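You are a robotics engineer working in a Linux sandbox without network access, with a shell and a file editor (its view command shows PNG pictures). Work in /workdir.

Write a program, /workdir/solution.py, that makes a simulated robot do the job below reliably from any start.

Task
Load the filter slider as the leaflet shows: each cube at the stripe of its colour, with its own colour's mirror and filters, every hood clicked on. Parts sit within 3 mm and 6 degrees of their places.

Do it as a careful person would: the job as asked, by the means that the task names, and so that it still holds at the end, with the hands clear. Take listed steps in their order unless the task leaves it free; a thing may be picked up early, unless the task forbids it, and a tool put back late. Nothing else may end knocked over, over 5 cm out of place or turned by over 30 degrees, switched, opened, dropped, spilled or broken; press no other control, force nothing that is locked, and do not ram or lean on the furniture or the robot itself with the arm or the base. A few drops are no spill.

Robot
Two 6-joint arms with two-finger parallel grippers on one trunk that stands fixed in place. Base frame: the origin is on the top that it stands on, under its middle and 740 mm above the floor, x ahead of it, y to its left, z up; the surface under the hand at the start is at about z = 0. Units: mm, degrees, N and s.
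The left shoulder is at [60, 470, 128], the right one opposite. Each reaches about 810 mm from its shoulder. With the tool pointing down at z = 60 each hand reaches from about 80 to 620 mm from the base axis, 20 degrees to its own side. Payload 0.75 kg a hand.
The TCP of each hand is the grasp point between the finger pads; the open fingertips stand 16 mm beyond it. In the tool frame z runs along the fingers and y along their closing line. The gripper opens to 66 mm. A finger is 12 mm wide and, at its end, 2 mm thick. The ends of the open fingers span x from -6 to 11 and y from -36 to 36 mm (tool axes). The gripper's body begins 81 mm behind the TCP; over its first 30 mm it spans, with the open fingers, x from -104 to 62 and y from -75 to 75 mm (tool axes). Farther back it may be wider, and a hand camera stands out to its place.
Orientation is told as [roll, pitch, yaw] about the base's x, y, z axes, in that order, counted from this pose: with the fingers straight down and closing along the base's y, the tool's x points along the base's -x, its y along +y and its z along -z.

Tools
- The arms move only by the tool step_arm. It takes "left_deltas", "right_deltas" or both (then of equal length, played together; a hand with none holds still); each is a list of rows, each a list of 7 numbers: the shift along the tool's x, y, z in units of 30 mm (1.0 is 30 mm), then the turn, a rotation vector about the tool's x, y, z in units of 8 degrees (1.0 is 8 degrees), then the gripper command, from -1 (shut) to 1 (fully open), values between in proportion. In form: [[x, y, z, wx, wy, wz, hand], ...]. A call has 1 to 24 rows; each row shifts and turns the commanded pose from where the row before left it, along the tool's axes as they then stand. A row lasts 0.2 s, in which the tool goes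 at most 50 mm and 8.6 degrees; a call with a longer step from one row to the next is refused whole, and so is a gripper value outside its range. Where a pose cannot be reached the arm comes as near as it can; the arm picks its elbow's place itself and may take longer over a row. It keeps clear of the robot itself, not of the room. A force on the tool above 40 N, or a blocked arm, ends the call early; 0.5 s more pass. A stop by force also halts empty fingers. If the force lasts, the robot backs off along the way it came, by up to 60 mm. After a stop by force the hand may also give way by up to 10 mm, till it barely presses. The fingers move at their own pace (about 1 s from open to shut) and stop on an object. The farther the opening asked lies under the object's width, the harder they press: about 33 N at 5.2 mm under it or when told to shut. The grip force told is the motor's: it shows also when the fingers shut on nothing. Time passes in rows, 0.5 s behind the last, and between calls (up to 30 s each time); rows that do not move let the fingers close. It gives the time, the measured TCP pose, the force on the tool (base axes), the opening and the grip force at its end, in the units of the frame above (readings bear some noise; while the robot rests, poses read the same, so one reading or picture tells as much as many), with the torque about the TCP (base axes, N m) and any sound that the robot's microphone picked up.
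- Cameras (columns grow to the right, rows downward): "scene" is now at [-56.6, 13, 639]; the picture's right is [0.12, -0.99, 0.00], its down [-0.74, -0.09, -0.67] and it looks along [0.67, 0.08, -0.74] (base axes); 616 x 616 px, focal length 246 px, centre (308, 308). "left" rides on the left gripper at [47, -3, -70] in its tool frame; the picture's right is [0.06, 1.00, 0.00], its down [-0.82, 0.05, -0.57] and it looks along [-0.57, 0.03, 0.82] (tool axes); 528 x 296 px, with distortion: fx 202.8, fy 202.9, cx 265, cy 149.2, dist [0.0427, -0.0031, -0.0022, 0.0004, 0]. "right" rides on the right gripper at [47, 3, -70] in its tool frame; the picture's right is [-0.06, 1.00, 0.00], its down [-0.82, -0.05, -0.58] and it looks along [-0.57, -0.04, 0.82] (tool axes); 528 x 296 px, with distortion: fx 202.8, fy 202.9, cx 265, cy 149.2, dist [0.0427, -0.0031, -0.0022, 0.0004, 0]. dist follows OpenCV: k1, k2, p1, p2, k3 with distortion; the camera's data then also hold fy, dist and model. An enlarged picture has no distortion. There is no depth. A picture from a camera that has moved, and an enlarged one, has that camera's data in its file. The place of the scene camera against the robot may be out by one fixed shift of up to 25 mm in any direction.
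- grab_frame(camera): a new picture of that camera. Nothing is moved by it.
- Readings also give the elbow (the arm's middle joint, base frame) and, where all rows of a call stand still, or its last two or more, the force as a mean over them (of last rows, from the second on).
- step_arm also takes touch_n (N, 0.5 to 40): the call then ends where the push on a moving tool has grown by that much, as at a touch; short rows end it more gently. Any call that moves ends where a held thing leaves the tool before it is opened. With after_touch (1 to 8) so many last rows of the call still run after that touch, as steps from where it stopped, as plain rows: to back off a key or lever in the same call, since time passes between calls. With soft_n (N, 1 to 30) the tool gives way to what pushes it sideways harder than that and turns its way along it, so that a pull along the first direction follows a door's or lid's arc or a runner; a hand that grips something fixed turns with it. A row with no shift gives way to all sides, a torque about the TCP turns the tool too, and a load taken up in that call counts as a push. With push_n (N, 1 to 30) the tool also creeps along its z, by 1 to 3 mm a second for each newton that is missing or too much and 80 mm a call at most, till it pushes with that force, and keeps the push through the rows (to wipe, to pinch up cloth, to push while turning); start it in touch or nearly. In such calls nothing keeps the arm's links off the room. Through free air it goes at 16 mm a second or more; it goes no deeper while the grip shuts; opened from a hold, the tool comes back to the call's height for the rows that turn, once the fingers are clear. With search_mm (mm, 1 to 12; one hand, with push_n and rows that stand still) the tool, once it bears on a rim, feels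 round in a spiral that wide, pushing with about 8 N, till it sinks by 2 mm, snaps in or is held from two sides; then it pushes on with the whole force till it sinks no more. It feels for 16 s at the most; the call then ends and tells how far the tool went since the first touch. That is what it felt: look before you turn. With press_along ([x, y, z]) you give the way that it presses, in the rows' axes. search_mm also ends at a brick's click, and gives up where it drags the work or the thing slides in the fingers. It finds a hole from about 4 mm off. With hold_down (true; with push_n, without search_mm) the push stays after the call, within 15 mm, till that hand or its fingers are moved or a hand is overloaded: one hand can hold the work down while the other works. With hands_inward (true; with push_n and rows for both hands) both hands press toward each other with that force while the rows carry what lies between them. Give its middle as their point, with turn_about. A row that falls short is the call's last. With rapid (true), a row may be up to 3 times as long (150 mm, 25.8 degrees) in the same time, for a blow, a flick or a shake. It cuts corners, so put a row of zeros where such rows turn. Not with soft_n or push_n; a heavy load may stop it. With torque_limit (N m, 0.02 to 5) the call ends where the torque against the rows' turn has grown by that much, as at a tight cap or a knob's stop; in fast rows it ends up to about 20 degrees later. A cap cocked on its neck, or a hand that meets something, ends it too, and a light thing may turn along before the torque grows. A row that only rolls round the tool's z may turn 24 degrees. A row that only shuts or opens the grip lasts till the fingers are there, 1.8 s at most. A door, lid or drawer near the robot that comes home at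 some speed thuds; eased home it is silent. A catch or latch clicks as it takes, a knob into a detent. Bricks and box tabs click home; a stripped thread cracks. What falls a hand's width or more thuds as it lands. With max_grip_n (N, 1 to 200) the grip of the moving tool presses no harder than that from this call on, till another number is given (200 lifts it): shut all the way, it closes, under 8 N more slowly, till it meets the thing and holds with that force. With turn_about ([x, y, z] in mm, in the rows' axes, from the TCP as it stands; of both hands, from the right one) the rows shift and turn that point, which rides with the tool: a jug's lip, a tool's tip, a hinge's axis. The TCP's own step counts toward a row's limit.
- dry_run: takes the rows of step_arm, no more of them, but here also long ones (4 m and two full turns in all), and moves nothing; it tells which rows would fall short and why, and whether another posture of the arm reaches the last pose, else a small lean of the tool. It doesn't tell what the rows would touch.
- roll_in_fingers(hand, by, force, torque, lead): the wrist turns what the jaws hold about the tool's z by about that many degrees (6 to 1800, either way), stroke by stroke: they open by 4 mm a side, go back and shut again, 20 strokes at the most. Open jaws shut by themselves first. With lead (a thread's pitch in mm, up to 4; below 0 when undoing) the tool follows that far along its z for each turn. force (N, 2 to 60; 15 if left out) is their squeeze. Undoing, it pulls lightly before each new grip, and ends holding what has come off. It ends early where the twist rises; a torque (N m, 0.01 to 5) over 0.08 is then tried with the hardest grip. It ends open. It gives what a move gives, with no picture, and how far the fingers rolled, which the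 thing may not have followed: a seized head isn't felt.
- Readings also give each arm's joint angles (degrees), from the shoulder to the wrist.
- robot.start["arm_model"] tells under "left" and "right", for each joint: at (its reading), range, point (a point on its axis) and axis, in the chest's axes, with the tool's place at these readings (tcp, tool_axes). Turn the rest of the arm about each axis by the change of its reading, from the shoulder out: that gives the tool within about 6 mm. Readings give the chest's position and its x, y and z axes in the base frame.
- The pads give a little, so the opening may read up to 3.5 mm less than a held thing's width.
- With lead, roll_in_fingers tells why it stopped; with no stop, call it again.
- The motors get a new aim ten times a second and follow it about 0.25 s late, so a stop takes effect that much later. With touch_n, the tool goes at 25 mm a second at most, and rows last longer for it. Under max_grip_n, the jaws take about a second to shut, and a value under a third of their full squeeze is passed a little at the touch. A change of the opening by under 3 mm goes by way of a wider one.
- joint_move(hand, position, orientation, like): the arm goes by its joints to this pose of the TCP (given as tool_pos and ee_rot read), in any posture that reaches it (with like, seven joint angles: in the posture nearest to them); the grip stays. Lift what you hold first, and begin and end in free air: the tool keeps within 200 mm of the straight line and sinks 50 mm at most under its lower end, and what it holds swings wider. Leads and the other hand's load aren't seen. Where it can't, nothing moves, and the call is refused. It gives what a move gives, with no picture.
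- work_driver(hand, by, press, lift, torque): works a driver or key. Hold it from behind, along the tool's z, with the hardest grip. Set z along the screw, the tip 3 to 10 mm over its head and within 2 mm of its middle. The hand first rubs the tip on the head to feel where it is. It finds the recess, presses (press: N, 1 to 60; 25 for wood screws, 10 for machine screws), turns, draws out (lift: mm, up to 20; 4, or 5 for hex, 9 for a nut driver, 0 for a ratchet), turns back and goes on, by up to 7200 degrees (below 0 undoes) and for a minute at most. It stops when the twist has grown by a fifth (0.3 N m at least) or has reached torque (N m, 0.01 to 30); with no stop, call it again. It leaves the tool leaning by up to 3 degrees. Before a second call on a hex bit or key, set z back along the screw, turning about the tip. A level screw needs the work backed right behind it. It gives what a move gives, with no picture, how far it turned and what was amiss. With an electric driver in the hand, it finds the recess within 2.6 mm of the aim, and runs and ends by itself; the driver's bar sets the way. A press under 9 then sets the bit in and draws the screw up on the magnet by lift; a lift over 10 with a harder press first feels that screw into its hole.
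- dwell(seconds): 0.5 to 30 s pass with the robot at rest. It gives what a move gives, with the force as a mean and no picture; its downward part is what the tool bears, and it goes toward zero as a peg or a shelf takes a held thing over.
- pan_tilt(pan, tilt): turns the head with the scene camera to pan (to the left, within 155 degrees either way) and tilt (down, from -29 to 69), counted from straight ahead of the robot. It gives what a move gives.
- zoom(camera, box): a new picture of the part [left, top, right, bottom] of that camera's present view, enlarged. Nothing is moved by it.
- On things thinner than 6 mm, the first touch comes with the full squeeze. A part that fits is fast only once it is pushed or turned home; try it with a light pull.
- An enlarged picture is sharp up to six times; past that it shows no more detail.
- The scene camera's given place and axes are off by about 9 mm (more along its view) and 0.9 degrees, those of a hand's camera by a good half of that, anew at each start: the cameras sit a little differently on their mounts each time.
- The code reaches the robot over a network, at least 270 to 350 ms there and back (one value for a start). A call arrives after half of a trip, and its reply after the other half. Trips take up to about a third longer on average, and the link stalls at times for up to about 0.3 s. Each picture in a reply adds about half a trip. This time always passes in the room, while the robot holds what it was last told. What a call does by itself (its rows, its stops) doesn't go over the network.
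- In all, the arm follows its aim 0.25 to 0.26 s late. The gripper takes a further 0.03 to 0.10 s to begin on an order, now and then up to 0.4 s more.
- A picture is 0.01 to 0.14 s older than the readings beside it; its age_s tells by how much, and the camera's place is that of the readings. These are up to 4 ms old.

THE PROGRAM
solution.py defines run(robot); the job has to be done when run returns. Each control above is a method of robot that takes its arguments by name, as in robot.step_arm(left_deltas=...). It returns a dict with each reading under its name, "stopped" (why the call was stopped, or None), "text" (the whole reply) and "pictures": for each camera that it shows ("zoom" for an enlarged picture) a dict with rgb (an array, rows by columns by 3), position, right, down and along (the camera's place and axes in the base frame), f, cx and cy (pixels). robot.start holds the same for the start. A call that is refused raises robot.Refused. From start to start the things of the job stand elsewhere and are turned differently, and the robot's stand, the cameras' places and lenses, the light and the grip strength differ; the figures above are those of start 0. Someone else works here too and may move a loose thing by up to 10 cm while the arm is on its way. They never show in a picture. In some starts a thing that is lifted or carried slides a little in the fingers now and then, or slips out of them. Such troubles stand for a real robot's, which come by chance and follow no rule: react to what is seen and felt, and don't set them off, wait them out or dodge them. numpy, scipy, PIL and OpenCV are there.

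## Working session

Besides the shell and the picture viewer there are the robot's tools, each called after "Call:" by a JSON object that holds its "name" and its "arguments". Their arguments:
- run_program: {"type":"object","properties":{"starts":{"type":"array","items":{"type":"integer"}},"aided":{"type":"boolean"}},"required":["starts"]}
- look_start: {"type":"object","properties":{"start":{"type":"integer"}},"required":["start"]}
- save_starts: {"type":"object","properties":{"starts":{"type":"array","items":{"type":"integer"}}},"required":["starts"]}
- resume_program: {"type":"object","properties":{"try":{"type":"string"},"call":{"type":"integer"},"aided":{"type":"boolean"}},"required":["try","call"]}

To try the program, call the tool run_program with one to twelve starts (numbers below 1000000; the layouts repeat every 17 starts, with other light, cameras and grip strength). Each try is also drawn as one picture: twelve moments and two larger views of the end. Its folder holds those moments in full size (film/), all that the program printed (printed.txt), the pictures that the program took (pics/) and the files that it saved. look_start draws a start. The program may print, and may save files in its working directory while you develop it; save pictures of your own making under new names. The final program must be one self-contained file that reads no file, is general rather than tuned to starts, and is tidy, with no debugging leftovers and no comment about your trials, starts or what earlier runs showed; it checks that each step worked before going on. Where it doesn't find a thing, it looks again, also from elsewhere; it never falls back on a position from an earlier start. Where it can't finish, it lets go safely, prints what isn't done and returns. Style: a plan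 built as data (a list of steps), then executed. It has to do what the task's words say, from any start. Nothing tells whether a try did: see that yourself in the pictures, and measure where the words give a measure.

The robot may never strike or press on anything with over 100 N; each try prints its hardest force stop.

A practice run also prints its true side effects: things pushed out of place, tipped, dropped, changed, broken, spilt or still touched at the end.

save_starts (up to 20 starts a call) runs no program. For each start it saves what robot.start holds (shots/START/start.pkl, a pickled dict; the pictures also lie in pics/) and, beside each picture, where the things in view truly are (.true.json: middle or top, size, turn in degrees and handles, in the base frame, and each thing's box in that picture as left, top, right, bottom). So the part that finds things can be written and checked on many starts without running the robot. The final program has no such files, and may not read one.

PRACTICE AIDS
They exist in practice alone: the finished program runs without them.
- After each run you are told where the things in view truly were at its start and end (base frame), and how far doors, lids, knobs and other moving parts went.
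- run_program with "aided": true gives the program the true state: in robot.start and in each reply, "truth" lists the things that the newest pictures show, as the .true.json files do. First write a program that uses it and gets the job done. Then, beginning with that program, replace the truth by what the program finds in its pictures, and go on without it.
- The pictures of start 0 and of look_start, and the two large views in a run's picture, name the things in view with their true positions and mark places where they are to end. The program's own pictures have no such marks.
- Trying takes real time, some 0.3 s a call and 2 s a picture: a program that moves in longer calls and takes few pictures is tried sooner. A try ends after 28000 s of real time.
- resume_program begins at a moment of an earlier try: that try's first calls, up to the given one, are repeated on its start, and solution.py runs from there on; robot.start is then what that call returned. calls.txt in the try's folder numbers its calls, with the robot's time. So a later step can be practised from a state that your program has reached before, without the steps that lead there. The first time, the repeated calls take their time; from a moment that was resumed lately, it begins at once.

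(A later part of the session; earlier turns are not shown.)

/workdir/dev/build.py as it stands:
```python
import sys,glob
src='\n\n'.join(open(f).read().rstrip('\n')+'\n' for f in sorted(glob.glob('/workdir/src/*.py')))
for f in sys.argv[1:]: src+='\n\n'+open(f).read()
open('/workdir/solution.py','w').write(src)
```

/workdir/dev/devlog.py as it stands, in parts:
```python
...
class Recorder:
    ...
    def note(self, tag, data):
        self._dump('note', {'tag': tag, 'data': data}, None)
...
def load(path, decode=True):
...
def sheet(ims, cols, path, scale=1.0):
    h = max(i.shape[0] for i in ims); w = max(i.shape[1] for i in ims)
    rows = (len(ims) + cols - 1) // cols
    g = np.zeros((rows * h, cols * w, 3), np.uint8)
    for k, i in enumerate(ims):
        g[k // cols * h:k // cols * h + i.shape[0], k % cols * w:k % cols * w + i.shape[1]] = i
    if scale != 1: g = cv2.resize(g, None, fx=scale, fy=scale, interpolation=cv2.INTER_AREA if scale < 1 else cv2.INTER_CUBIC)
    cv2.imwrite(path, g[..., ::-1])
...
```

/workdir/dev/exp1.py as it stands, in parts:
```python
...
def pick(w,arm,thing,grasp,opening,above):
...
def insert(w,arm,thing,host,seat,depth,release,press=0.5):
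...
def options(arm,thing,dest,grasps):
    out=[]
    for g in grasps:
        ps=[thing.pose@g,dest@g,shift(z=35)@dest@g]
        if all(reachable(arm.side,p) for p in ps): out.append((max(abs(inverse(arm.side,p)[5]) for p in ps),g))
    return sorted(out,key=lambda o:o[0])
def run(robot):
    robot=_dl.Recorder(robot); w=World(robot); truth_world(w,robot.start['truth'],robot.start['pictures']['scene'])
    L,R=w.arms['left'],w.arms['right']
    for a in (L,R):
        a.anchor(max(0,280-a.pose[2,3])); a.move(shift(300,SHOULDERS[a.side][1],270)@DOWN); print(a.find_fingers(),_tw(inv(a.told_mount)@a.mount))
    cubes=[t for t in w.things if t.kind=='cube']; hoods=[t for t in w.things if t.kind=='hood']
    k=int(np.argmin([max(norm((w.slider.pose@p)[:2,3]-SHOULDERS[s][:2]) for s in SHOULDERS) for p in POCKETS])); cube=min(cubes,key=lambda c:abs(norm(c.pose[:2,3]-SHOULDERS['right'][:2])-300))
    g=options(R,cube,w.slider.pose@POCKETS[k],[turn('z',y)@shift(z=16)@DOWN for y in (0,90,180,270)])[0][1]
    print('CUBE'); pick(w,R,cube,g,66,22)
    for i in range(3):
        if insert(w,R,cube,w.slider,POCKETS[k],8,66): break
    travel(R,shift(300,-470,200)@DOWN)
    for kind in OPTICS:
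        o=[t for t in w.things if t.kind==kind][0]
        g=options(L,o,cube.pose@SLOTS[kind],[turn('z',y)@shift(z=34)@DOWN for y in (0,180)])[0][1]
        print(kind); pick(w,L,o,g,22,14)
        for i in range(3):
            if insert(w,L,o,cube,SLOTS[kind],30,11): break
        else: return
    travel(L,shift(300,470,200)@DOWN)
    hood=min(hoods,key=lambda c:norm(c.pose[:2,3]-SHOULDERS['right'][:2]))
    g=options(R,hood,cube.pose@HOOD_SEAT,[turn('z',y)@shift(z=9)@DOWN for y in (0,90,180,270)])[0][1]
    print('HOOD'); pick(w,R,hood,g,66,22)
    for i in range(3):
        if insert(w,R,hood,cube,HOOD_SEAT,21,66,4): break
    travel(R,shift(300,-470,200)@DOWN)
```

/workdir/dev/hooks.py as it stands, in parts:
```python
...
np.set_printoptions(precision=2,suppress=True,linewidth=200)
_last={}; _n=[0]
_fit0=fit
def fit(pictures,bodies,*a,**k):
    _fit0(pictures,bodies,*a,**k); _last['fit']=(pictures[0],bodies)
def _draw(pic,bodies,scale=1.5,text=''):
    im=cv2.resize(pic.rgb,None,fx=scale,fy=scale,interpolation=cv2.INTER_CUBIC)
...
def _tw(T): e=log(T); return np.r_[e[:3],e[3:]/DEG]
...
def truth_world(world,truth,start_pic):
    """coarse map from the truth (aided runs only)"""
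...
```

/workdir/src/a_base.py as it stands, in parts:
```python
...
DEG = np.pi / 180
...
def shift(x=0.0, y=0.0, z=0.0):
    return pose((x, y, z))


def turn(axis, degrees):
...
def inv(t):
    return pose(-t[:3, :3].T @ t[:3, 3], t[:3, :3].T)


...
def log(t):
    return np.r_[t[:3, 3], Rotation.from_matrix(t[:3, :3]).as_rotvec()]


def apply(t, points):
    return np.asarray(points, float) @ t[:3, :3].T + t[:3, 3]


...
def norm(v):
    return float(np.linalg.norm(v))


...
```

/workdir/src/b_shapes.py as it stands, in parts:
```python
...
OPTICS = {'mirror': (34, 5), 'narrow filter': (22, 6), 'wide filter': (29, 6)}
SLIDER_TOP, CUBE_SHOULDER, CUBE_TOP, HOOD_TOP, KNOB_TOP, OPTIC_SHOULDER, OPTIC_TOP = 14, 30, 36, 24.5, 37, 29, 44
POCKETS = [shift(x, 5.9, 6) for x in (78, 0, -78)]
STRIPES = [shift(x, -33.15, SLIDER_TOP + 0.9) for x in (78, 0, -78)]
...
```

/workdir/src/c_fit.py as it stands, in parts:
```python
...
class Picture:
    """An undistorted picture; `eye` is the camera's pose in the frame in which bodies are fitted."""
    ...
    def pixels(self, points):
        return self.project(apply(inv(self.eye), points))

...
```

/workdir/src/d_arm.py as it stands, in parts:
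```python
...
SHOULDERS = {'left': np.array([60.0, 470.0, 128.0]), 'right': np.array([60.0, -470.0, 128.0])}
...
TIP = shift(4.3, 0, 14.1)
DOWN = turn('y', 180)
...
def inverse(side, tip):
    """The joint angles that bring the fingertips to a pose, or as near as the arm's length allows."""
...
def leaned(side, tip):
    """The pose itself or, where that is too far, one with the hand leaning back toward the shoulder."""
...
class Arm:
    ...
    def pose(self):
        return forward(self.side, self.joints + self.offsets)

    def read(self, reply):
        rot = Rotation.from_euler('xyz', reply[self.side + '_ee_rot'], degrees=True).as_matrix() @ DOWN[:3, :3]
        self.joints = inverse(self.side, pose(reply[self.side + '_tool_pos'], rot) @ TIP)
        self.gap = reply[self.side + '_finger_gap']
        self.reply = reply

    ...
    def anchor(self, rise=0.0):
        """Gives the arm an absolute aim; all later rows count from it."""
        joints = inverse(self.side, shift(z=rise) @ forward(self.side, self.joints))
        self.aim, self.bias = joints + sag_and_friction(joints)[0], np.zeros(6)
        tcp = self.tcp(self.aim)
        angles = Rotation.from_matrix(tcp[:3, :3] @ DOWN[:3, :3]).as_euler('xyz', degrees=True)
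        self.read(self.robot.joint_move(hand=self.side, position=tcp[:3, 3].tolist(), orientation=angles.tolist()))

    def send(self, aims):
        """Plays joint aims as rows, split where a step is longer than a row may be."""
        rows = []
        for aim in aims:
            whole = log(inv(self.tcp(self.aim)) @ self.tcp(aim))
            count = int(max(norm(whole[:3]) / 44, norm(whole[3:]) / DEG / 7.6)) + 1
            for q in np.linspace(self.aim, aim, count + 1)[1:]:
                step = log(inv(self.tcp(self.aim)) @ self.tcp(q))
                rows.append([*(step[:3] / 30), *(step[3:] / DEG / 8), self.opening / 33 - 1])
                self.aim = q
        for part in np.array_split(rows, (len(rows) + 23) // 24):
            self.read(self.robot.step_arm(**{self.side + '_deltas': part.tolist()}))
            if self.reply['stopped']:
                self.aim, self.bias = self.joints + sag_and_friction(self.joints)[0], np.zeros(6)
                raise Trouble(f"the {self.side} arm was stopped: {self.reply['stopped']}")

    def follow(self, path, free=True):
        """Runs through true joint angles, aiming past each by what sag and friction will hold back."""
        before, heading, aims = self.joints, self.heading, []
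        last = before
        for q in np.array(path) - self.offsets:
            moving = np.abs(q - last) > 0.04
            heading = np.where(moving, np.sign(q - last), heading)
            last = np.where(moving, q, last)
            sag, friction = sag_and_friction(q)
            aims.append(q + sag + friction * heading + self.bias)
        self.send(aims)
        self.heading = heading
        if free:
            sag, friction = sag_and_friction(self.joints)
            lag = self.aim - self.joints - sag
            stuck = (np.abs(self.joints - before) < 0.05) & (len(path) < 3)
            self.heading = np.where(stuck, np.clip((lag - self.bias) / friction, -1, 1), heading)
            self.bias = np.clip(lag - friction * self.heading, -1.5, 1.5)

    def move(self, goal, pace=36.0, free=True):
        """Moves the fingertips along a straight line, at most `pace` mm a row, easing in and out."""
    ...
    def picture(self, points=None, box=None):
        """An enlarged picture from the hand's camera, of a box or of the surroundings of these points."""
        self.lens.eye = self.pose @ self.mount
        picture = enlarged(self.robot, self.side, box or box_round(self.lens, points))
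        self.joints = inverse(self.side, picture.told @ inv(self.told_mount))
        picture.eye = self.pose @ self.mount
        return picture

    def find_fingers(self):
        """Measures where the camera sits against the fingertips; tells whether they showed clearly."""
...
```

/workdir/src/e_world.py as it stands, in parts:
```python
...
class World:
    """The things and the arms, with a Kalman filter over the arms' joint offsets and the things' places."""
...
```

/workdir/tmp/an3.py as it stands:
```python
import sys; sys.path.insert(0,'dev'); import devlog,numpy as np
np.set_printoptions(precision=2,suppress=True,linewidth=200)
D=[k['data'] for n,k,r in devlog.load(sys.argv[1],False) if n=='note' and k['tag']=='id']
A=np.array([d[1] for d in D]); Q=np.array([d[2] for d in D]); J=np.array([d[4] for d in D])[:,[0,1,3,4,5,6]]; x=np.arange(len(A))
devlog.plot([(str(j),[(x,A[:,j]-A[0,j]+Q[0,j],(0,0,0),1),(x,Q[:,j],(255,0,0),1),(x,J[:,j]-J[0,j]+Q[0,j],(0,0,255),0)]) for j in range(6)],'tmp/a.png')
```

View /workdir/tmp/a.png

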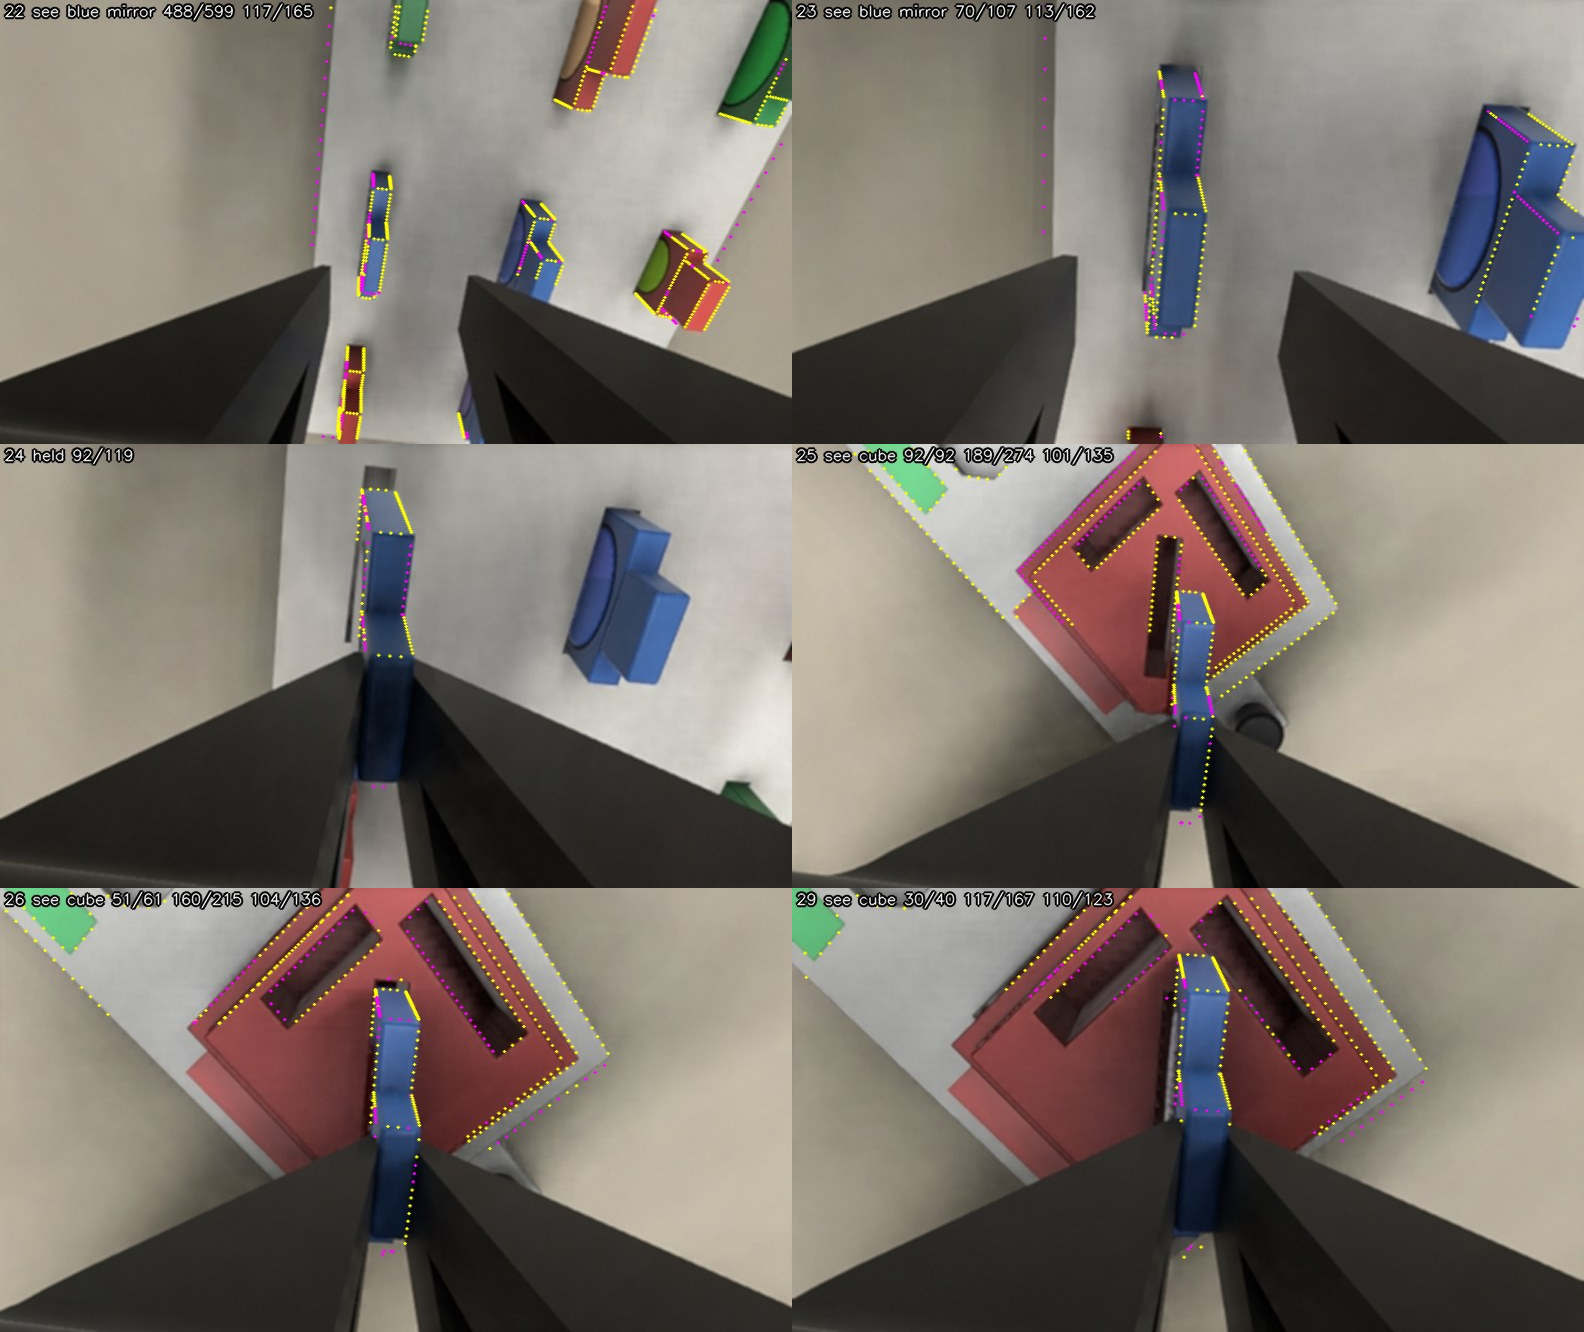

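```bash
cd /workdir; python - <<'E'
s=open('src/b_shapes.py').read()
s=s.replace("shift(x, 5.9, 6)","shift(x, 5.9, 9)")
open('src/b_shapes.py','w').write(s)
s=open('src/d_arm.py').read()
s=s.replace('''        """Plays joint aims as rows, split where a step is longer than a row may be."""
        rows = []
        for aim in aims:
''','''        """Plays joint aims as rows, split where a step is longer than a row may be.

        The motors ignore very small changes, so the rows end with a little roll that makes the last aim exact.
        """
        rows = []
        for aim in [*aims[:-1], aims[-1] - (0, 0, 0, 0, 0, 1.3), aims[-1]]:
''')
s=s.replace('''            heading = np.where(moving, np.sign(q - last), heading)
''','''            heading = np.r_[np.where(moving, np.sign(q - last), heading)[:5], 1.0]
''')
s=s.replace('''        self.joints = inverse(self.side, picture.told @ inv(self.told_mount))
        picture.eye = self.pose @ self.mount
''','''        picture.eye = self.lens.eye
''')
open('src/d_arm.py','w').write(s)
E
cat > dev/exp3.py <<'E'
def show(robot,a,tag):
    sg=1 if a.side=='left' else -1
    a.move(leaned(a.side,shift(z=200-a.pose[2,3])@a.pose))
    p=np.array([190,sg*70,380.]); cam=np.array([-40,0,640.]); v=(cam-p)/norm(cam-p)
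    z=np.array([0.15,-sg*1.,0]); z-=v*(z@v); z/=norm(z); R0=np.column_stack([np.cross(v,z),v,z])
    if R0[2,0]<0: R0=R0@turn('z',180)[:3,:3]
    for k,T in enumerate([pose(p,R0),pose(p,R0)@turn('z',88),pose(p,R0)@turn('z',-45),pose(p,Rotation.from_rotvec(np.cross(z,v)*40*DEG).as_matrix()@R0)]):
        tcp=T@inv(TIP)
        try: a.read(robot.joint_move(hand=a.side,position=tcp[:3,3].tolist(),orientation=Rotation.from_matrix(tcp[:3,:3]@DOWN[:3,:3]).as_euler('xyz',degrees=True).tolist()))
        except robot.Refused as e: print(e); continue
        lens=Picture(robot.start['pictures']['scene']); lens.eye=lens.told
        c=lens.pixels(apply(T,(0,0,12))); robot.note('show',tag); r=52 if tag in OPTICS else 60
        robot.zoom(camera='scene',box=[c[0]-r,c[1]-r,c[0]+r,c[1]+r])
    tcp=shift(300,sg*300,220)@DOWN
    a.read(robot.joint_move(hand=a.side,position=tcp[:3,3].tolist(),orientation=[0,0,0])); a.anchor()
def run(robot):
    robot=_dl.Recorder(robot); w=World(robot); truth_world(w,robot.start['truth'],robot.start['pictures']['scene'])
    L,R=w.arms['left'],w.arms['right']
    for a in (L,R):
        a.anchor(max(0,280-a.pose[2,3])); a.move(shift(300,SHOULDERS[a.side][1],270)@DOWN); print(a.find_fingers(),_tw(inv(a.told_mount)@a.mount))
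    n=int(_os.getcwd().split('start')[-1])
    if n==2:
        a=R; a.move(shift(200,-40,130)@turn('z',40)@DOWN)
        base=a.aim.copy()
        def rec(tag): robot.note('id',(tag,a.aim-base,a.joints-base,a.reply['time'],a.reply['right_joint angles']))
        for i in range(6): a.send([a.aim]); rec('zero')
        for j in (5,4,3,2,1,0):
            u=np.eye(6)[j]; d=.2 if j==1 else .12 if j==2 else .08
            for sg in (1,-1,1):
                for i in range(12): a.send([a.aim+sg*d*u]); rec('ramp%d'%j)
        return
    o=[t for t in w.things if t.kind==list(OPTICS)[n%3]][0]
    g=options(L,o,o.pose,[turn('z',y)@shift(z=34)@DOWN for y in (0,180)])[0][1]
    pick(w,L,o,g,22,14); show(robot,L,o.kind); L.move(shift(300,470,270)@DOWN)
    t=min([t for t in w.things if t.kind==('hood' if n%3 else 'cube')],key=lambda c:abs(norm(c.pose[:2,3]-SHOULDERS['right'][:2])-300))
    g=options(R,t,t.pose,[turn('z',y)@shift(z=12)@DOWN for y in (0,90,180,270)])[0][1]
    pick(w,R,t,g,66,22); show(robot,R,t.kind)
E
python - <<'E'
s=open('/workdir/dev/exp1.py').read(); open('/workdir/dev/proto.py','w').write(s[:s.index('def run(')]); open('/workdir/dev/exp1.py','w').write(s[s.index('def run('):])
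E
python dev/build.py dev/hooks.py dev/proto.py dev/exp3.py
```

```text
(no output)
```

Call:
{"name": "run_program", "arguments": {"starts": [2,3,4,11], "aided": true}}

```text
start 2: the program ran to its end; ended at 304 s after 233 calls; force stops 0; side effects: none; picture: runs/009_start2/film.png
truly, at the start (base frame, mm): filter slider middle [252.0, 0.0, 13.0], turned -178.0 degrees; filter cube middle [229.0, -263.0, 18.0], turned 156.0 degrees; mirror middle [185.0, 298.0, 27.0], turned -82.0 degrees; narrow filter middle [241.0, 246.0, 27.0], turned -82.0 degrees; wide filter middle [233.0, 305.0, 27.0], turned -82.0 degrees; filter cube middle [214.0, -427.0, 18.0], turned -68.0 degrees; mirror middle [289.0, 252.0, 27.0], turned -82.0 degrees; narrow filter middle [177.0, 358.0, 27.0], turned -82.0 degrees; wide filter middle [272.0, 371.0, 27.0], turned -82.0 degrees; filter cube middle [126.0, -153.0, 18.0], turned -125.0 degrees; mirror middle [224.0, 364.0, 27.0], turned -82.0 degrees; narrow filter middle [280.0, 312.0, 27.0], turned -82.0 degrees; wide filter middle [194.0, 239.0, 27.0], turned -82.0 degrees; light hood middle [281.0, -172.0, 19.0], turned 4.0 degrees; light hood middle [351.0, -274.0, 19.0], turned -125.0 degrees; light hood middle [495.0, -340.0, 19.0], turned -88.0 degrees
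truly, at the end (base frame, mm): filter slider middle [252.0, 0.0, 13.0], turned -178.0 degrees; filter cube middle [229.0, -263.0, 18.0], turned 156.0 degrees; mirror middle [185.0, 298.0, 27.0], turned -82.0 degrees; narrow filter middle [241.0, 246.0, 27.0], turned -82.0 degrees; wide filter middle [233.0, 305.0, 27.0], turned -82.0 degrees; filter cube middle [214.0, -427.0, 18.0], turned -68.0 degrees; mirror middle [289.0, 252.0, 27.0], turned -82.0 degrees; narrow filter middle [177.0, 358.0, 27.0], turned -82.0 degrees; wide filter middle [272.0, 371.0, 27.0], turned -82.0 degrees; filter cube middle [126.0, -153.0, 18.0], turned -125.0 degrees; mirror middle [224.0, 364.0, 27.0], turned -82.0 degrees; narrow filter middle [280.0, 312.0, 27.0], turned -82.0 degrees; wide filter middle [194.0, 239.0, 27.0], turned -82.0 degrees; light hood middle [281.0, -172.0, 19.0], turned 4.0 degrees; light hood middle [351.0, -274.0, 19.0], turned -125.0 degrees; light hood middle [495.0, -340.0, 19.0], turned -88.0 degrees
    1 find_fingers  61/104
True [-5.22  0.34  6.91  0.24 -0.21 -0.32]
    2 find_fingers  90/90
True [  4.86  -3.33 -12.25   0.18   0.09   0.57]

start 3: the program ran to its end; ended at 87 s after 54 calls; force stops 0; side effects: fs mirror blue is still touched; fs cube red is still touched; picture: runs/009_start3/film.png
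truly, at the start (base frame, mm): filter slider middle [222.0, 9.0, 13.0], turned -60.0 degrees; filter cube middle [186.0, -336.0, 18.0], turned 15.0 degrees; mirror middle [280.0, 255.0, 27.0], turned -59.0 degrees; narrow filter middle [352.0, 228.0, 27.0], turned -59.0 degrees; wide filter middle [321.0, 280.0, 27.0], turned -59.0 degrees; filter cube middle [291.0, -384.0, 18.0], turned 156.0 degrees; mirror middle [393.0, 253.0, 27.0], turned -59.0 degrees; narrow filter middle [249.0, 307.0, 27.0], turned -59.0 degrees; wide filter middle [331.0, 356.0, 27.0], turned -59.0 degrees; filter cube middle [205.0, -190.0, 18.0], turned 179.0 degrees; mirror middle [290.0, 331.0, 27.0], turned -59.0 degrees; narrow filter middle [362.0, 304.0, 27.0], turned -59.0 degrees; wide filter middle [310.0, 204.0, 27.0], turned -59.0 degrees; light hood middle [415.0, -174.0, 19.0], turned -155.0 degrees; light hood middle [387.0, -318.0, 19.0], turned 124.0 degrees; light hood middle [518.0, -347.0, 19.0], turned -118.0 degrees
truly, at the end (base frame, mm): filter slider middle [222.0, 9.0, 13.0], turned -60.0 degrees; filter cube middle [186.0, -336.0, 18.0], turned 15.0 degrees; mirror middle [295.0, 472.0, 259.0], turned -1.0 degrees; narrow filter middle [352.0, 228.0, 27.0], turned -59.0 degrees; wide filter middle [321.0, 280.0, 27.0], turned -59.0 degrees; filter cube middle [291.0, -384.0, 18.0], turned 156.0 degrees; mirror middle [393.0, 253.0, 27.0], turned -59.0 degrees; narrow filter middle [249.0, 307.0, 27.0], turned -59.0 degrees; wide filter middle [331.0, 356.0, 27.0], turned -59.0 degrees; filter cube middle [298.0, -301.0, 202.0], turned 95.0 degrees; mirror middle [290.0, 331.0, 27.0], turned -59.0 degrees; narrow filter middle [362.0, 304.0, 27.0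], turned -59.0 degrees; wide filter middle [310.0, 204.0, 27.0], turned -59.0 degrees; light hood middle [415.0, -174.0, 19.0], turned -155.0 degrees; light hood middle [387.0, -318.0, 19.0], turned 124.0 degrees; light hood middle [518.0, -347.0, 19.0], turned -118.0 degrees
    1 find_fingers  97/97
True [-2.95  1.05 -9.49  0.1   0.12 -0.21]
    2 find_fingers  62/104
True [-5.71 -1.51  0.88  0.12 -0.03 -0.06]
    3 see blue mirror 477/672 139/167
  over t 28.6 gap 22.1 F [-0.6, -0.3, 3.2] [ 1.52 -0.51 -0.01 -0.04 -0.07 -0.26]
    4 see blue mirror 95/126 135/163
  seen vs map [ 0.16 -0.23 -0.45 -0.06  0.77  0.22] offsets [-1.25 -0.32  0.5   2.01 -1.71  0.26]
  near t 33.7 gap 22.1 F [-4.3, 4.6, 1.0] [-0.51  0.61 -0.73 -0.36  0.5   0.07]
  down t 35.6 gap 22.1 F [0.1, -0.1, 3.2] [ 1.62  0.47  0.59  0.2   0.19 -0.34]
  down2 t 38.1 gap 22.1 F [-0.5, 0.6, -5.8] [-0.5  -0.17 -0.81  0.37 -0.09  0.05]
  shut t 39.9 gap 3.8 F [4.3, -2.6, -0.3] [-1.93 -0.17 -1.73  0.27 -0.59  0.16]
  lifted t 43.1 gap 3.8 F [3.1, -2.1, -6.3] 
5 held 116/142 [ 0.49 -0.15  0.84 -0.07 -1.39 -0.57]
it found no way there; nothing moved
it found no way there; nothing moved
it found no way there; nothing moved
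    6 see cube 383/409
  over t 69.9 gap 66.0 F [-0.2, -1.1, 3.7] [-0.73 -0.35 -0.83 -0.15 -0.3   0.1 ]
    7 see cube 365/409
  seen vs map [ 0.53 -0.1   0.11  0.   -0.15  0.04] offsets [ 0.    0.35  0.26 -0.18  0.16 -2.31]
  near t 72.4 gap 66.0 F [0.6, 0.5, 4.8] [ 0.85 -0.54  0.36  0.28  0.38 -0.33]
  down t 74.5 gap 66.0 F [0.1, 1.5, 3.3] [-0.29 -0.22 -0.34  0.19 -0.13  0.06]
  down2 t 74.5 gap 66.0 F [0.1, 1.5, 3.3] [-0.29 -0.22 -0.34  0.19 -0.13  0.06]
  shut t 76.8 gap 55.4 F [-0.5, 2.1, 7.3] [-0.31 -0.08 -0.14  0.1  -0.23  0.16]
  lifted t 79.9 gap 55.4 F [1.7, 1.0, -8.3] 
8 held 354/389 [-0.05 -0.02 -0.09 -0.16  0.06  0.13]
it found no way there; nothing moved
it found no way there; nothing moved
it found no way there; nothing moved
it found no way there; nothing moved

start 4: the program ran to its end; ended at 86 s after 53 calls; force stops 0; side effects: fs narrow blue is still touched; fs hood red is still touched; picture: runs/009_start4/film.png
truly, at the start (base frame, mm): filter slider middle [149.0, 115.0, 13.0], turned 99.0 degrees; filter cube middle [167.0, -105.0, 18.0], turned -35.0 degrees; mirror middle [292.0, 312.0, 27.0], turned -100.0 degrees; narrow filter middle [329.0, 244.0, 27.0], turned -100.0 degrees; wide filter middle [340.0, 303.0, 27.0], turned -100.0 degrees; filter cube middle [144.0, -308.0, 18.0], turned 25.0 degrees; mirror middle [376.0, 236.0, 27.0], turned -100.0 degrees; narrow filter middle [303.0, 371.0, 27.0], turned -100.0 degrees; wide filter middle [398.0, 354.0, 27.0], turned -100.0 degrees; filter cube middle [263.0, -127.0, 18.0], turned -159.0 degrees; mirror middle [350.0, 362.0, 27.0], turned -100.0 degrees; narrow filter middle [387.0, 295.0, 27.0], turned -100.0 degrees; wide filter middle [281.0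, 253.0, 27.0], turned -100.0 degrees; light hood middle [338.0, 6.0, 19.0], turned 55.0 degrees; light hood middle [368.0, -120.0, 19.0], turned -72.0 degrees; light hood middle [410.0, -203.0, 19.0], turned -4.0 degrees
truly, at the end (base frame, mm): filter slider middle [149.0, 115.0, 13.0], turned 99.0 degrees; filter cube middle [167.0, -105.0, 18.0], turned -35.0 degrees; mirror middle [292.0, 312.0, 27.0], turned -100.0 degrees; narrow filter middle [299.0, 472.0, 261.0], turned 1.0 degrees; wide filter middle [340.0, 303.0, 27.0], turned -100.0 degrees; filter cube middle [144.0, -308.0, 18.0], turned 25.0 degrees; mirror middle [376.0, 236.0, 27.0], turned -100.0 degrees; narrow filter middle [303.0, 371.0, 27.0], turned -100.0 degrees; wide filter middle [398.0, 354.0, 27.0], turned -100.0 degrees; filter cube middle [263.0, -127.0, 18.0], turned -159.0 degrees; mirror middle [350.0, 362.0, 27.0], turned -100.0 degrees; narrow filter middle [387.0, 295.0, 27.0], turned -100.0 degrees; wide filter middle [281.0, 253.0, 27.0], turned -100.0 degrees; light hood middle [338.0, 6.0, 19.0], turned 55.0 degrees; light hood middle [368.0, -120.0, 19.0], turned -72.0 degrees; light hood middle [297.0, -304.0, 208.0], turned 2.0 degrees
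    1 find_fingers  64/104
True [-1.14  0.44  5.2  -0.2  -0.22 -0.38]
    2 find_fingers  63/103
True [ 1.95 -6.62 -0.02  0.28 -0.18 -0.23]
    3 see blue narrow filter 315/441 102/121
  over t 30.4 gap 22.1 F [1.0, -0.1, 3.4] [-0.46  0.19 -0.05  0.29 -0.24 -0.04]
    4 see blue narrow filter 27/57 138/145
  seen vs map [-0.3   0.25 -0.17  0.43 -0.61  0.17] offsets [ 0.53 -0.06  0.36 -0.15 -0.53  1.85]
  near t 35.4 gap 22.1 F [-3.0, 2.6, 0.8] [ 0.6  -0.51  1.28 -0.1   0.29  0.35]
  down t 37.2 gap 22.1 F [-0.8, -1.5, 3.8] [ 0.04  1.31 -0.62  0.08 -0.11 -0.07]
  down2 t 38.5 gap 22.1 F [1.6, -1.5, 2.1] [ 0.19  0.28  0.47  0.27 -0.11 -0.57]
  shut t 40.2 gap 4.8 F [0.5, -1.6, 2.3] [ 0.9  -1.1   0.35  0.48 -0.02 -0.47]
  lifted t 43.3 gap 4.8 F [1.4, -2.3, -6.7] 
5 held 72/121 [-1.57 -0.13 -0.24  0.02 -0.98  0.01]
it found no way there; nothing moved
it found no way there; nothing moved
it found no way there; nothing moved
it found no way there; nothing moved
    6 see hood 212/214
  over t 62.2 gap 66.2 F [-0.3, -0.5, 4.0] [-0.86 -1.2   0.3   0.42  0.19  0.22]
    7 see hood 212/214
  seen vs map [-0.34  0.11  0.01  0.1  -0.27 -0.01] offsets [-1.09  0.3  -0.29  1.81  2.13 -1.14]
  near t 64.4 gap 66.2 F [1.9, 2.0, 3.5] [ 0.49  0.59 -0.26 -0.17 -0.18  0.22]
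  down t 66.5 gap 66.2 F [3.4, 2.6, 3.2] [ 0.66 -0.58  1.17 -0.07  0.29  0.01]
  down2 t 66.5 gap 66.2 F [3.4, 2.6, 3.2] [ 0.66 -0.58  1.17 -0.07  0.29  0.01]
  shut t 68.7 gap 55.1 F [0.1, 0.2, 4.1] [ 0.85 -0.71  1.47 -0.08  0.29 -0.29]
  lifted t 71.8 gap 55.1 F [0.5, 0.1, -7.4] 
8 held 178/184 [-1.1  -0.06 -0.31  0.12 -1.18  0.08]
it found no way there; nothing moved
it found no way there; nothing moved
it found no way there; nothing moved

start 11: the program ran to its end; ended at 82 s after 54 calls; force stops 0; side effects: fs wide blue is still touched; fs hood green is still touched; picture: runs/009_start11/film.png
truly, at the start (base frame, mm): filter slider middle [181.0, 6.0, 13.0], turned -96.0 degrees; filter cube middle [88.0, -318.0, 18.0], turned -15.0 degrees; mirror middle [149.0, 313.0, 27.0], turned -114.0 degrees; narrow filter middle [168.0, 238.0, 27.0], turned -114.0 degrees; wide filter middle [192.0, 293.0, 27.0], turned -114.0 degrees; filter cube middle [290.0, -403.0, 18.0], turned -64.0 degrees; mirror middle [211.0, 219.0, 27.0], turned -114.0 degrees; narrow filter middle [173.0, 367.0, 27.0], turned -114.0 degrees; wide filter middle [261.0, 328.0, 27.0], turned -114.0 degrees; filter cube middle [199.0, -238.0, 18.0], turned -148.0 degrees; mirror middle [217.0, 348.0, 27.0], turned -114.0 degrees; narrow filter middle [236.0, 273.0, 27.0], turned -114.0 degrees; wide filter middle [124.0, 258.0, 27.0], turned -114.0 degrees; light hood middle [302.0, -94.0, 19.0], turned -113.0 degrees; light hood middle [349.0, -226.0, 19.0], turned -152.0 degrees; light hood middle [477.0, -295.0, 19.0], turned 36.0 degrees
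truly, at the end (base frame, mm): filter slider middle [181.0, 6.0, 13.0], turned -96.0 degrees; filter cube middle [88.0, -318.0, 18.0], turned -15.0 degrees; mirror middle [149.0, 313.0, 27.0], turned -114.0 degrees; narrow filter middle [168.0, 238.0, 27.0], turned -114.0 degrees; wide filter middle [303.0, 472.0, 260.0], turned -1.0 degrees; filter cube middle [290.0, -403.0, 18.0], turned -64.0 degrees; mirror middle [211.0, 219.0, 27.0], turned -114.0 degrees; narrow filter middle [173.0, 367.0, 27.0], turned -114.0 degrees; wide filter middle [261.0, 328.0, 27.0], turned -114.0 degrees; filter cube middle [199.0, -238.0, 18.0], turned -148.0 degrees; mirror middle [217.0, 348.0, 27.0], turned -114.0 degrees; narrow filter middle [236.0, 273.0, 27.0], turned -114.0 degrees; wide filter middle [124.0, 258.0, 27.0], turned -114.0 degrees; light hood middle [302.0, -94.0, 19.0], turned -113.0 degrees; light hood middle [296.0, -296.0, 207.0], turned 179.0 degrees; light hood middle [477.0, -295.0, 19.0], turned 36.0 degrees
    1 find_fingers  90/90
True [ -1.31  -3.58 -20.83   0.33  -0.14  -0.68]
    2 find_fingers  69/104
True [-2.66  3.77  3.35 -0.12 -0.13  0.38]
    3 see blue wide filter 509/690 119/156
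  over t 32.3 gap 22.2 F [0.5, -1.1, 4.9] [ 0.38 -0.08 -0.46  0.23 -0.07 -0.21]
    4 see blue wide filter 188/225 136/155
  seen vs map [ 0.27 -0.2   0.1  -0.24 -0.14  0.04] offsets [ 0.75  0.33  0.2  -2.61  0.49 -0.44]
  near t 34.9 gap 22.2 F [0.9, -2.0, 4.1] [-0.01 -0.74  0.21  0.01  0.14  0.16]
  down t 36.9 gap 22.2 F [0.1, -1.3, 5.9] [ 0.49  0.61 -0.24 -0.03 -0.08 -0.67]
  down2 t 36.9 gap 22.2 F [0.1, -1.3, 5.9] [ 0.49  0.61 -0.24 -0.03 -0.08 -0.67]
  shut t 38.6 gap 4.9 F [-2.6, 2.2, 3.1] [ 0.04  0.15  0.55  0.07 -0.18 -0.48]
  lifted t 41.8 gap 4.9 F [0.2, -1.0, -7.0] 
5 held 98/125 [ 0.36  0.04  1.04  0.41 -0.54  0.38]
it found no way there; nothing moved
it found no way there; nothing moved
it found no way there; nothing moved
it found no way there; nothing moved
    6 see hood 211/214
  over t 60.4 gap 65.9 F [-7.1, -5.2, -0.3] [ 0.79 -0.35  0.67 -0.04  0.1  -0.1 ]
    7 see hood 213/214
  seen vs map [ 0.37  0.01  0.25  0.05 -0.14  0.04] offsets [ 0.01 -0.65  1.05  0.75 -3.07  0.62]
  near t 67.8 gap 65.9 F [-5.1, -4.1, 0.8] [ 0.66 -0.71  0.1   0.24  0.55 -0.31]
  down t 69.9 gap 65.9 F [1.6, 0.8, 4.3] [ 0.75 -0.13  0.53 -0.16 -0.24  0.36]
  down2 t 69.9 gap 65.9 F [1.6, 0.8, 4.3] [ 0.75 -0.13  0.53 -0.16 -0.24  0.36]
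  shut t 72.2 gap 55.2 F [1.4, 0.9, 4.4] [ 2.04 -0.3   1.75 -0.04  0.05 -0.04]
  lifted t 75.3 gap 55.2 F [0.6, 0.6, -7.9] 
8 held 171/184 [ 0.9   0.11  0.5  -0.08  0.28  0.39]
it found no way there; nothing moved
it found no way there; nothing moved
it found no way there; nothing moved
it found no way there; nothing moved
```

```bash
cd /workdir; python tmp/an3.py runs/009_start2/log.pkl
```

```text
(no output)
```

View /workdir/tmp/a.png

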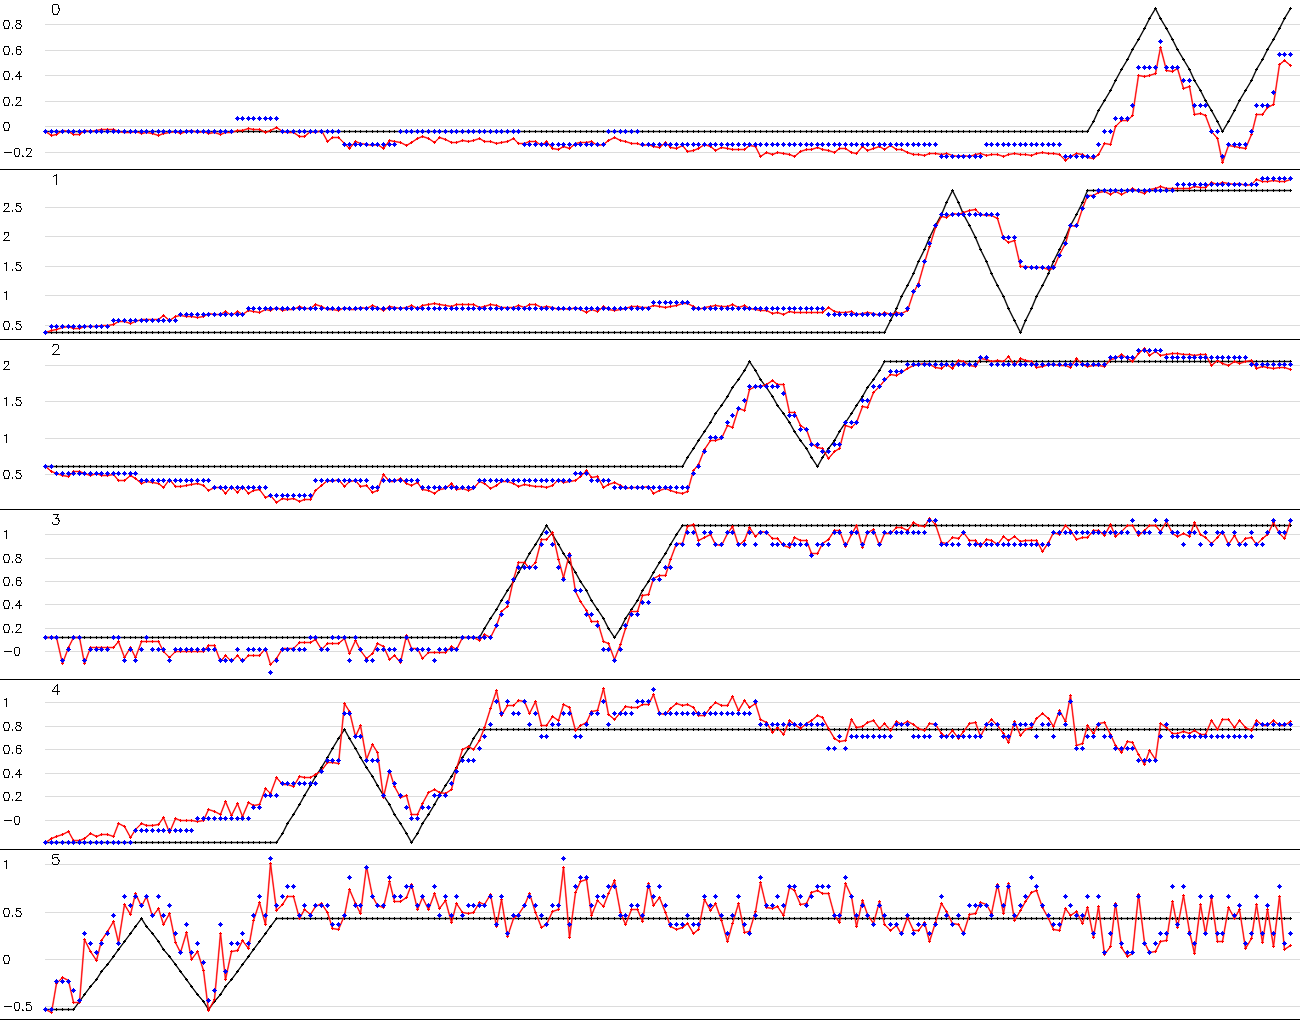

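```bash
cd /workdir; python - <<'E'
s=open('dev/exp3.py').read()
a=s.index('def show'); b=s.index('def run')
s=s[:a]+'''def jgo(a,q):
    q0=a.joints+a.offsets; n=int(np.abs(q-q0).max()/4)+2; a.follow(np.linspace(q0,q,n+1)[1:])
def show(robot,a,tag):
    sg=1 if a.side=='left' else -1
    a.move(leaned(a.side,shift(z=220-a.pose[2,3])@a.pose))
    for q0,q4,q5 in [(-72,16,0),(-72,16,45),(-72,16,90),(-72,16,135),(-72,16,-45),(-85,16,0),(-85,16,45)]:
        jgo(a,np.array([sg*q0,-8,85,0,q4,q5]))
        lens=Picture(robot.start['pictures']['scene']); lens.eye=lens.told
        c=lens.pixels(apply(a.pose,(0,0,12))); robot.note('show',tag); r=52
        robot.zoom(camera='scene',box=[c[0]-r,c[1]-r,c[0]+r,c[1]+r])
    jgo(a,np.array([0,-20,100,0,90,0]))
'''+s[b:]
open('dev/exp3.py','w').write(s)
s=open('dev/hooks.py').read()
s=s.replace("_last={}; _n=[0]","""_last={}; _n=[0]
_print=print; _txt=[]
def print(*a,**k):
    if not _txt: _txt.append(open('dev.txt','w'))
    _print(*a,**k,file=_txt[0],flush=True)""")
open('dev/hooks.py','w').write(s)
E
python dev/build.py dev/hooks.py dev/proto.py dev/exp3.py
```

```text
(no output)
```

Call:
{"name": "run_program", "arguments": {"starts": [3,4], "aided": true}}

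```text
start 3: the program ran to its end; ended at 165 s after 77 calls; force stops 0; side effects: fs mirror blue is still touched; fs cube red is still touched; picture: runs/010_start3/film.png
truly, at the start (base frame, mm): filter slider middle [222.0, 9.0, 13.0], turned -60.0 degrees; filter cube middle [186.0, -336.0, 18.0], turned 15.0 degrees; mirror middle [280.0, 255.0, 27.0], turned -59.0 degrees; narrow filter middle [352.0, 228.0, 27.0], turned -59.0 degrees; wide filter middle [321.0, 280.0, 27.0], turned -59.0 degrees; filter cube middle [291.0, -384.0, 18.0], turned 156.0 degrees; mirror middle [393.0, 253.0, 27.0], turned -59.0 degrees; narrow filter middle [249.0, 307.0, 27.0], turned -59.0 degrees; wide filter middle [331.0, 356.0, 27.0], turned -59.0 degrees; filter cube middle [205.0, -190.0, 18.0], turned 179.0 degrees; mirror middle [290.0, 331.0, 27.0], turned -59.0 degrees; narrow filter middle [362.0, 304.0, 27.0], turned -59.0 degrees; wide filter middle [310.0, 204.0, 27.0], turned -59.0 degrees; light hood middle [415.0, -174.0, 19.0], turned -155.0 degrees; light hood middle [387.0, -318.0, 19.0], turned 124.0 degrees; light hood middle [518.0, -347.0, 19.0], turned -118.0 degrees
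truly, at the end (base frame, mm): filter slider middle [222.0, 9.0, 13.0], turned -60.0 degrees; filter cube middle [186.0, -336.0, 18.0], turned 15.0 degrees; mirror middle [289.0, 470.0, 259.0], turned -1.0 degrees; narrow filter middle [352.0, 228.0, 27.0], turned -59.0 degrees; wide filter middle [321.0, 280.0, 27.0], turned -59.0 degrees; filter cube middle [291.0, -384.0, 18.0], turned 156.0 degrees; mirror middle [393.0, 253.0, 27.0], turned -59.0 degrees; narrow filter middle [249.0, 307.0, 27.0], turned -59.0 degrees; wide filter middle [331.0, 356.0, 27.0], turned -59.0 degrees; filter cube middle [339.0, -472.0, 279.0], turned 91.0 degrees; mirror middle [290.0, 331.0, 27.0], turned -59.0 degrees; narrow filter middle [362.0, 304.0, 27.0], turned -59.0 degrees; wide filter middle [310.0, 204.0, 27.0], turned -59.0 degrees; light hood middle [415.0, -174.0, 19.0], turned -155.0 degrees; light hood middle [387.0, -318.0, 19.0], turned 124.0 degrees; light hood middle [518.0, -347.0, 19.0], turned -118.0 degrees

start 4: the program ran to its end; ended at 163 s after 76 calls; force stops 0; side effects: fs narrow blue is still touched; fs hood red is still touched; picture: runs/010_start4/film.png
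truly, at the start (base frame, mm): filter slider middle [149.0, 115.0, 13.0], turned 99.0 degrees; filter cube middle [167.0, -105.0, 18.0], turned -35.0 degrees; mirror middle [292.0, 312.0, 27.0], turned -100.0 degrees; narrow filter middle [329.0, 244.0, 27.0], turned -100.0 degrees; wide filter middle [340.0, 303.0, 27.0], turned -100.0 degrees; filter cube middle [144.0, -308.0, 18.0], turned 25.0 degrees; mirror middle [376.0, 236.0, 27.0], turned -100.0 degrees; narrow filter middle [303.0, 371.0, 27.0], turned -100.0 degrees; wide filter middle [398.0, 354.0, 27.0], turned -100.0 degrees; filter cube middle [263.0, -127.0, 18.0], turned -159.0 degrees; mirror middle [350.0, 362.0, 27.0], turned -100.0 degrees; narrow filter middle [387.0, 295.0, 27.0], turned -100.0 degrees; wide filter middle [281.0, 253.0, 27.0], turned -100.0 degrees; light hood middle [338.0, 6.0, 19.0], turned 55.0 degrees; light hood middle [368.0, -120.0, 19.0], turned -72.0 degrees; light hood middle [410.0, -203.0, 19.0], turned -4.0 degrees
truly, at the end (base frame, mm): filter slider middle [149.0, 115.0, 13.0], turned 99.0 degrees; filter cube middle [167.0, -105.0, 18.0], turned -35.0 degrees; mirror middle [292.0, 312.0, 27.0], turned -100.0 degrees; narrow filter middle [293.0, 469.0, 259.0], turned 0.0 degrees; wide filter middle [339.0, 303.0, 27.0], turned -100.0 degrees; filter cube middle [144.0, -308.0, 18.0], turned 25.0 degrees; mirror middle [376.0, 236.0, 27.0], turned -100.0 degrees; narrow filter middle [303.0, 371.0, 27.0], turned -100.0 degrees; wide filter middle [398.0, 354.0, 27.0], turned -100.0 degrees; filter cube middle [263.0, -127.0, 18.0], turned -159.0 degrees; mirror middle [350.0, 362.0, 27.0], turned -100.0 degrees; narrow filter middle [387.0, 295.0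, 27.0], turned -100.0 degrees; wide filter middle [281.0, 253.0, 27.0], turned -100.0 degrees; light hood middle [338.0, 6.0, 19.0], turned 55.0 degrees; light hood middle [368.0, -120.0, 19.0], turned -72.0 degrees; light hood middle [350.0, -473.0, 278.0], turned 0.0 degrees
```

```bash
cd /workdir; python - <<'E'
import sys; sys.path.insert(0,'dev'); import devlog
ims=[]
for s in (3,4):
    for n,k,r in devlog.load(f'runs/010_start{s}/log.pkl'):
        if n=='zoom' and k['camera']=='scene': ims.append(r['pictures']['zoom']['rgb'][158:458,158:458])
devlog.sheet(ims,7,'tmp/a.png',0.8)
E
```

```text
(no output)
```

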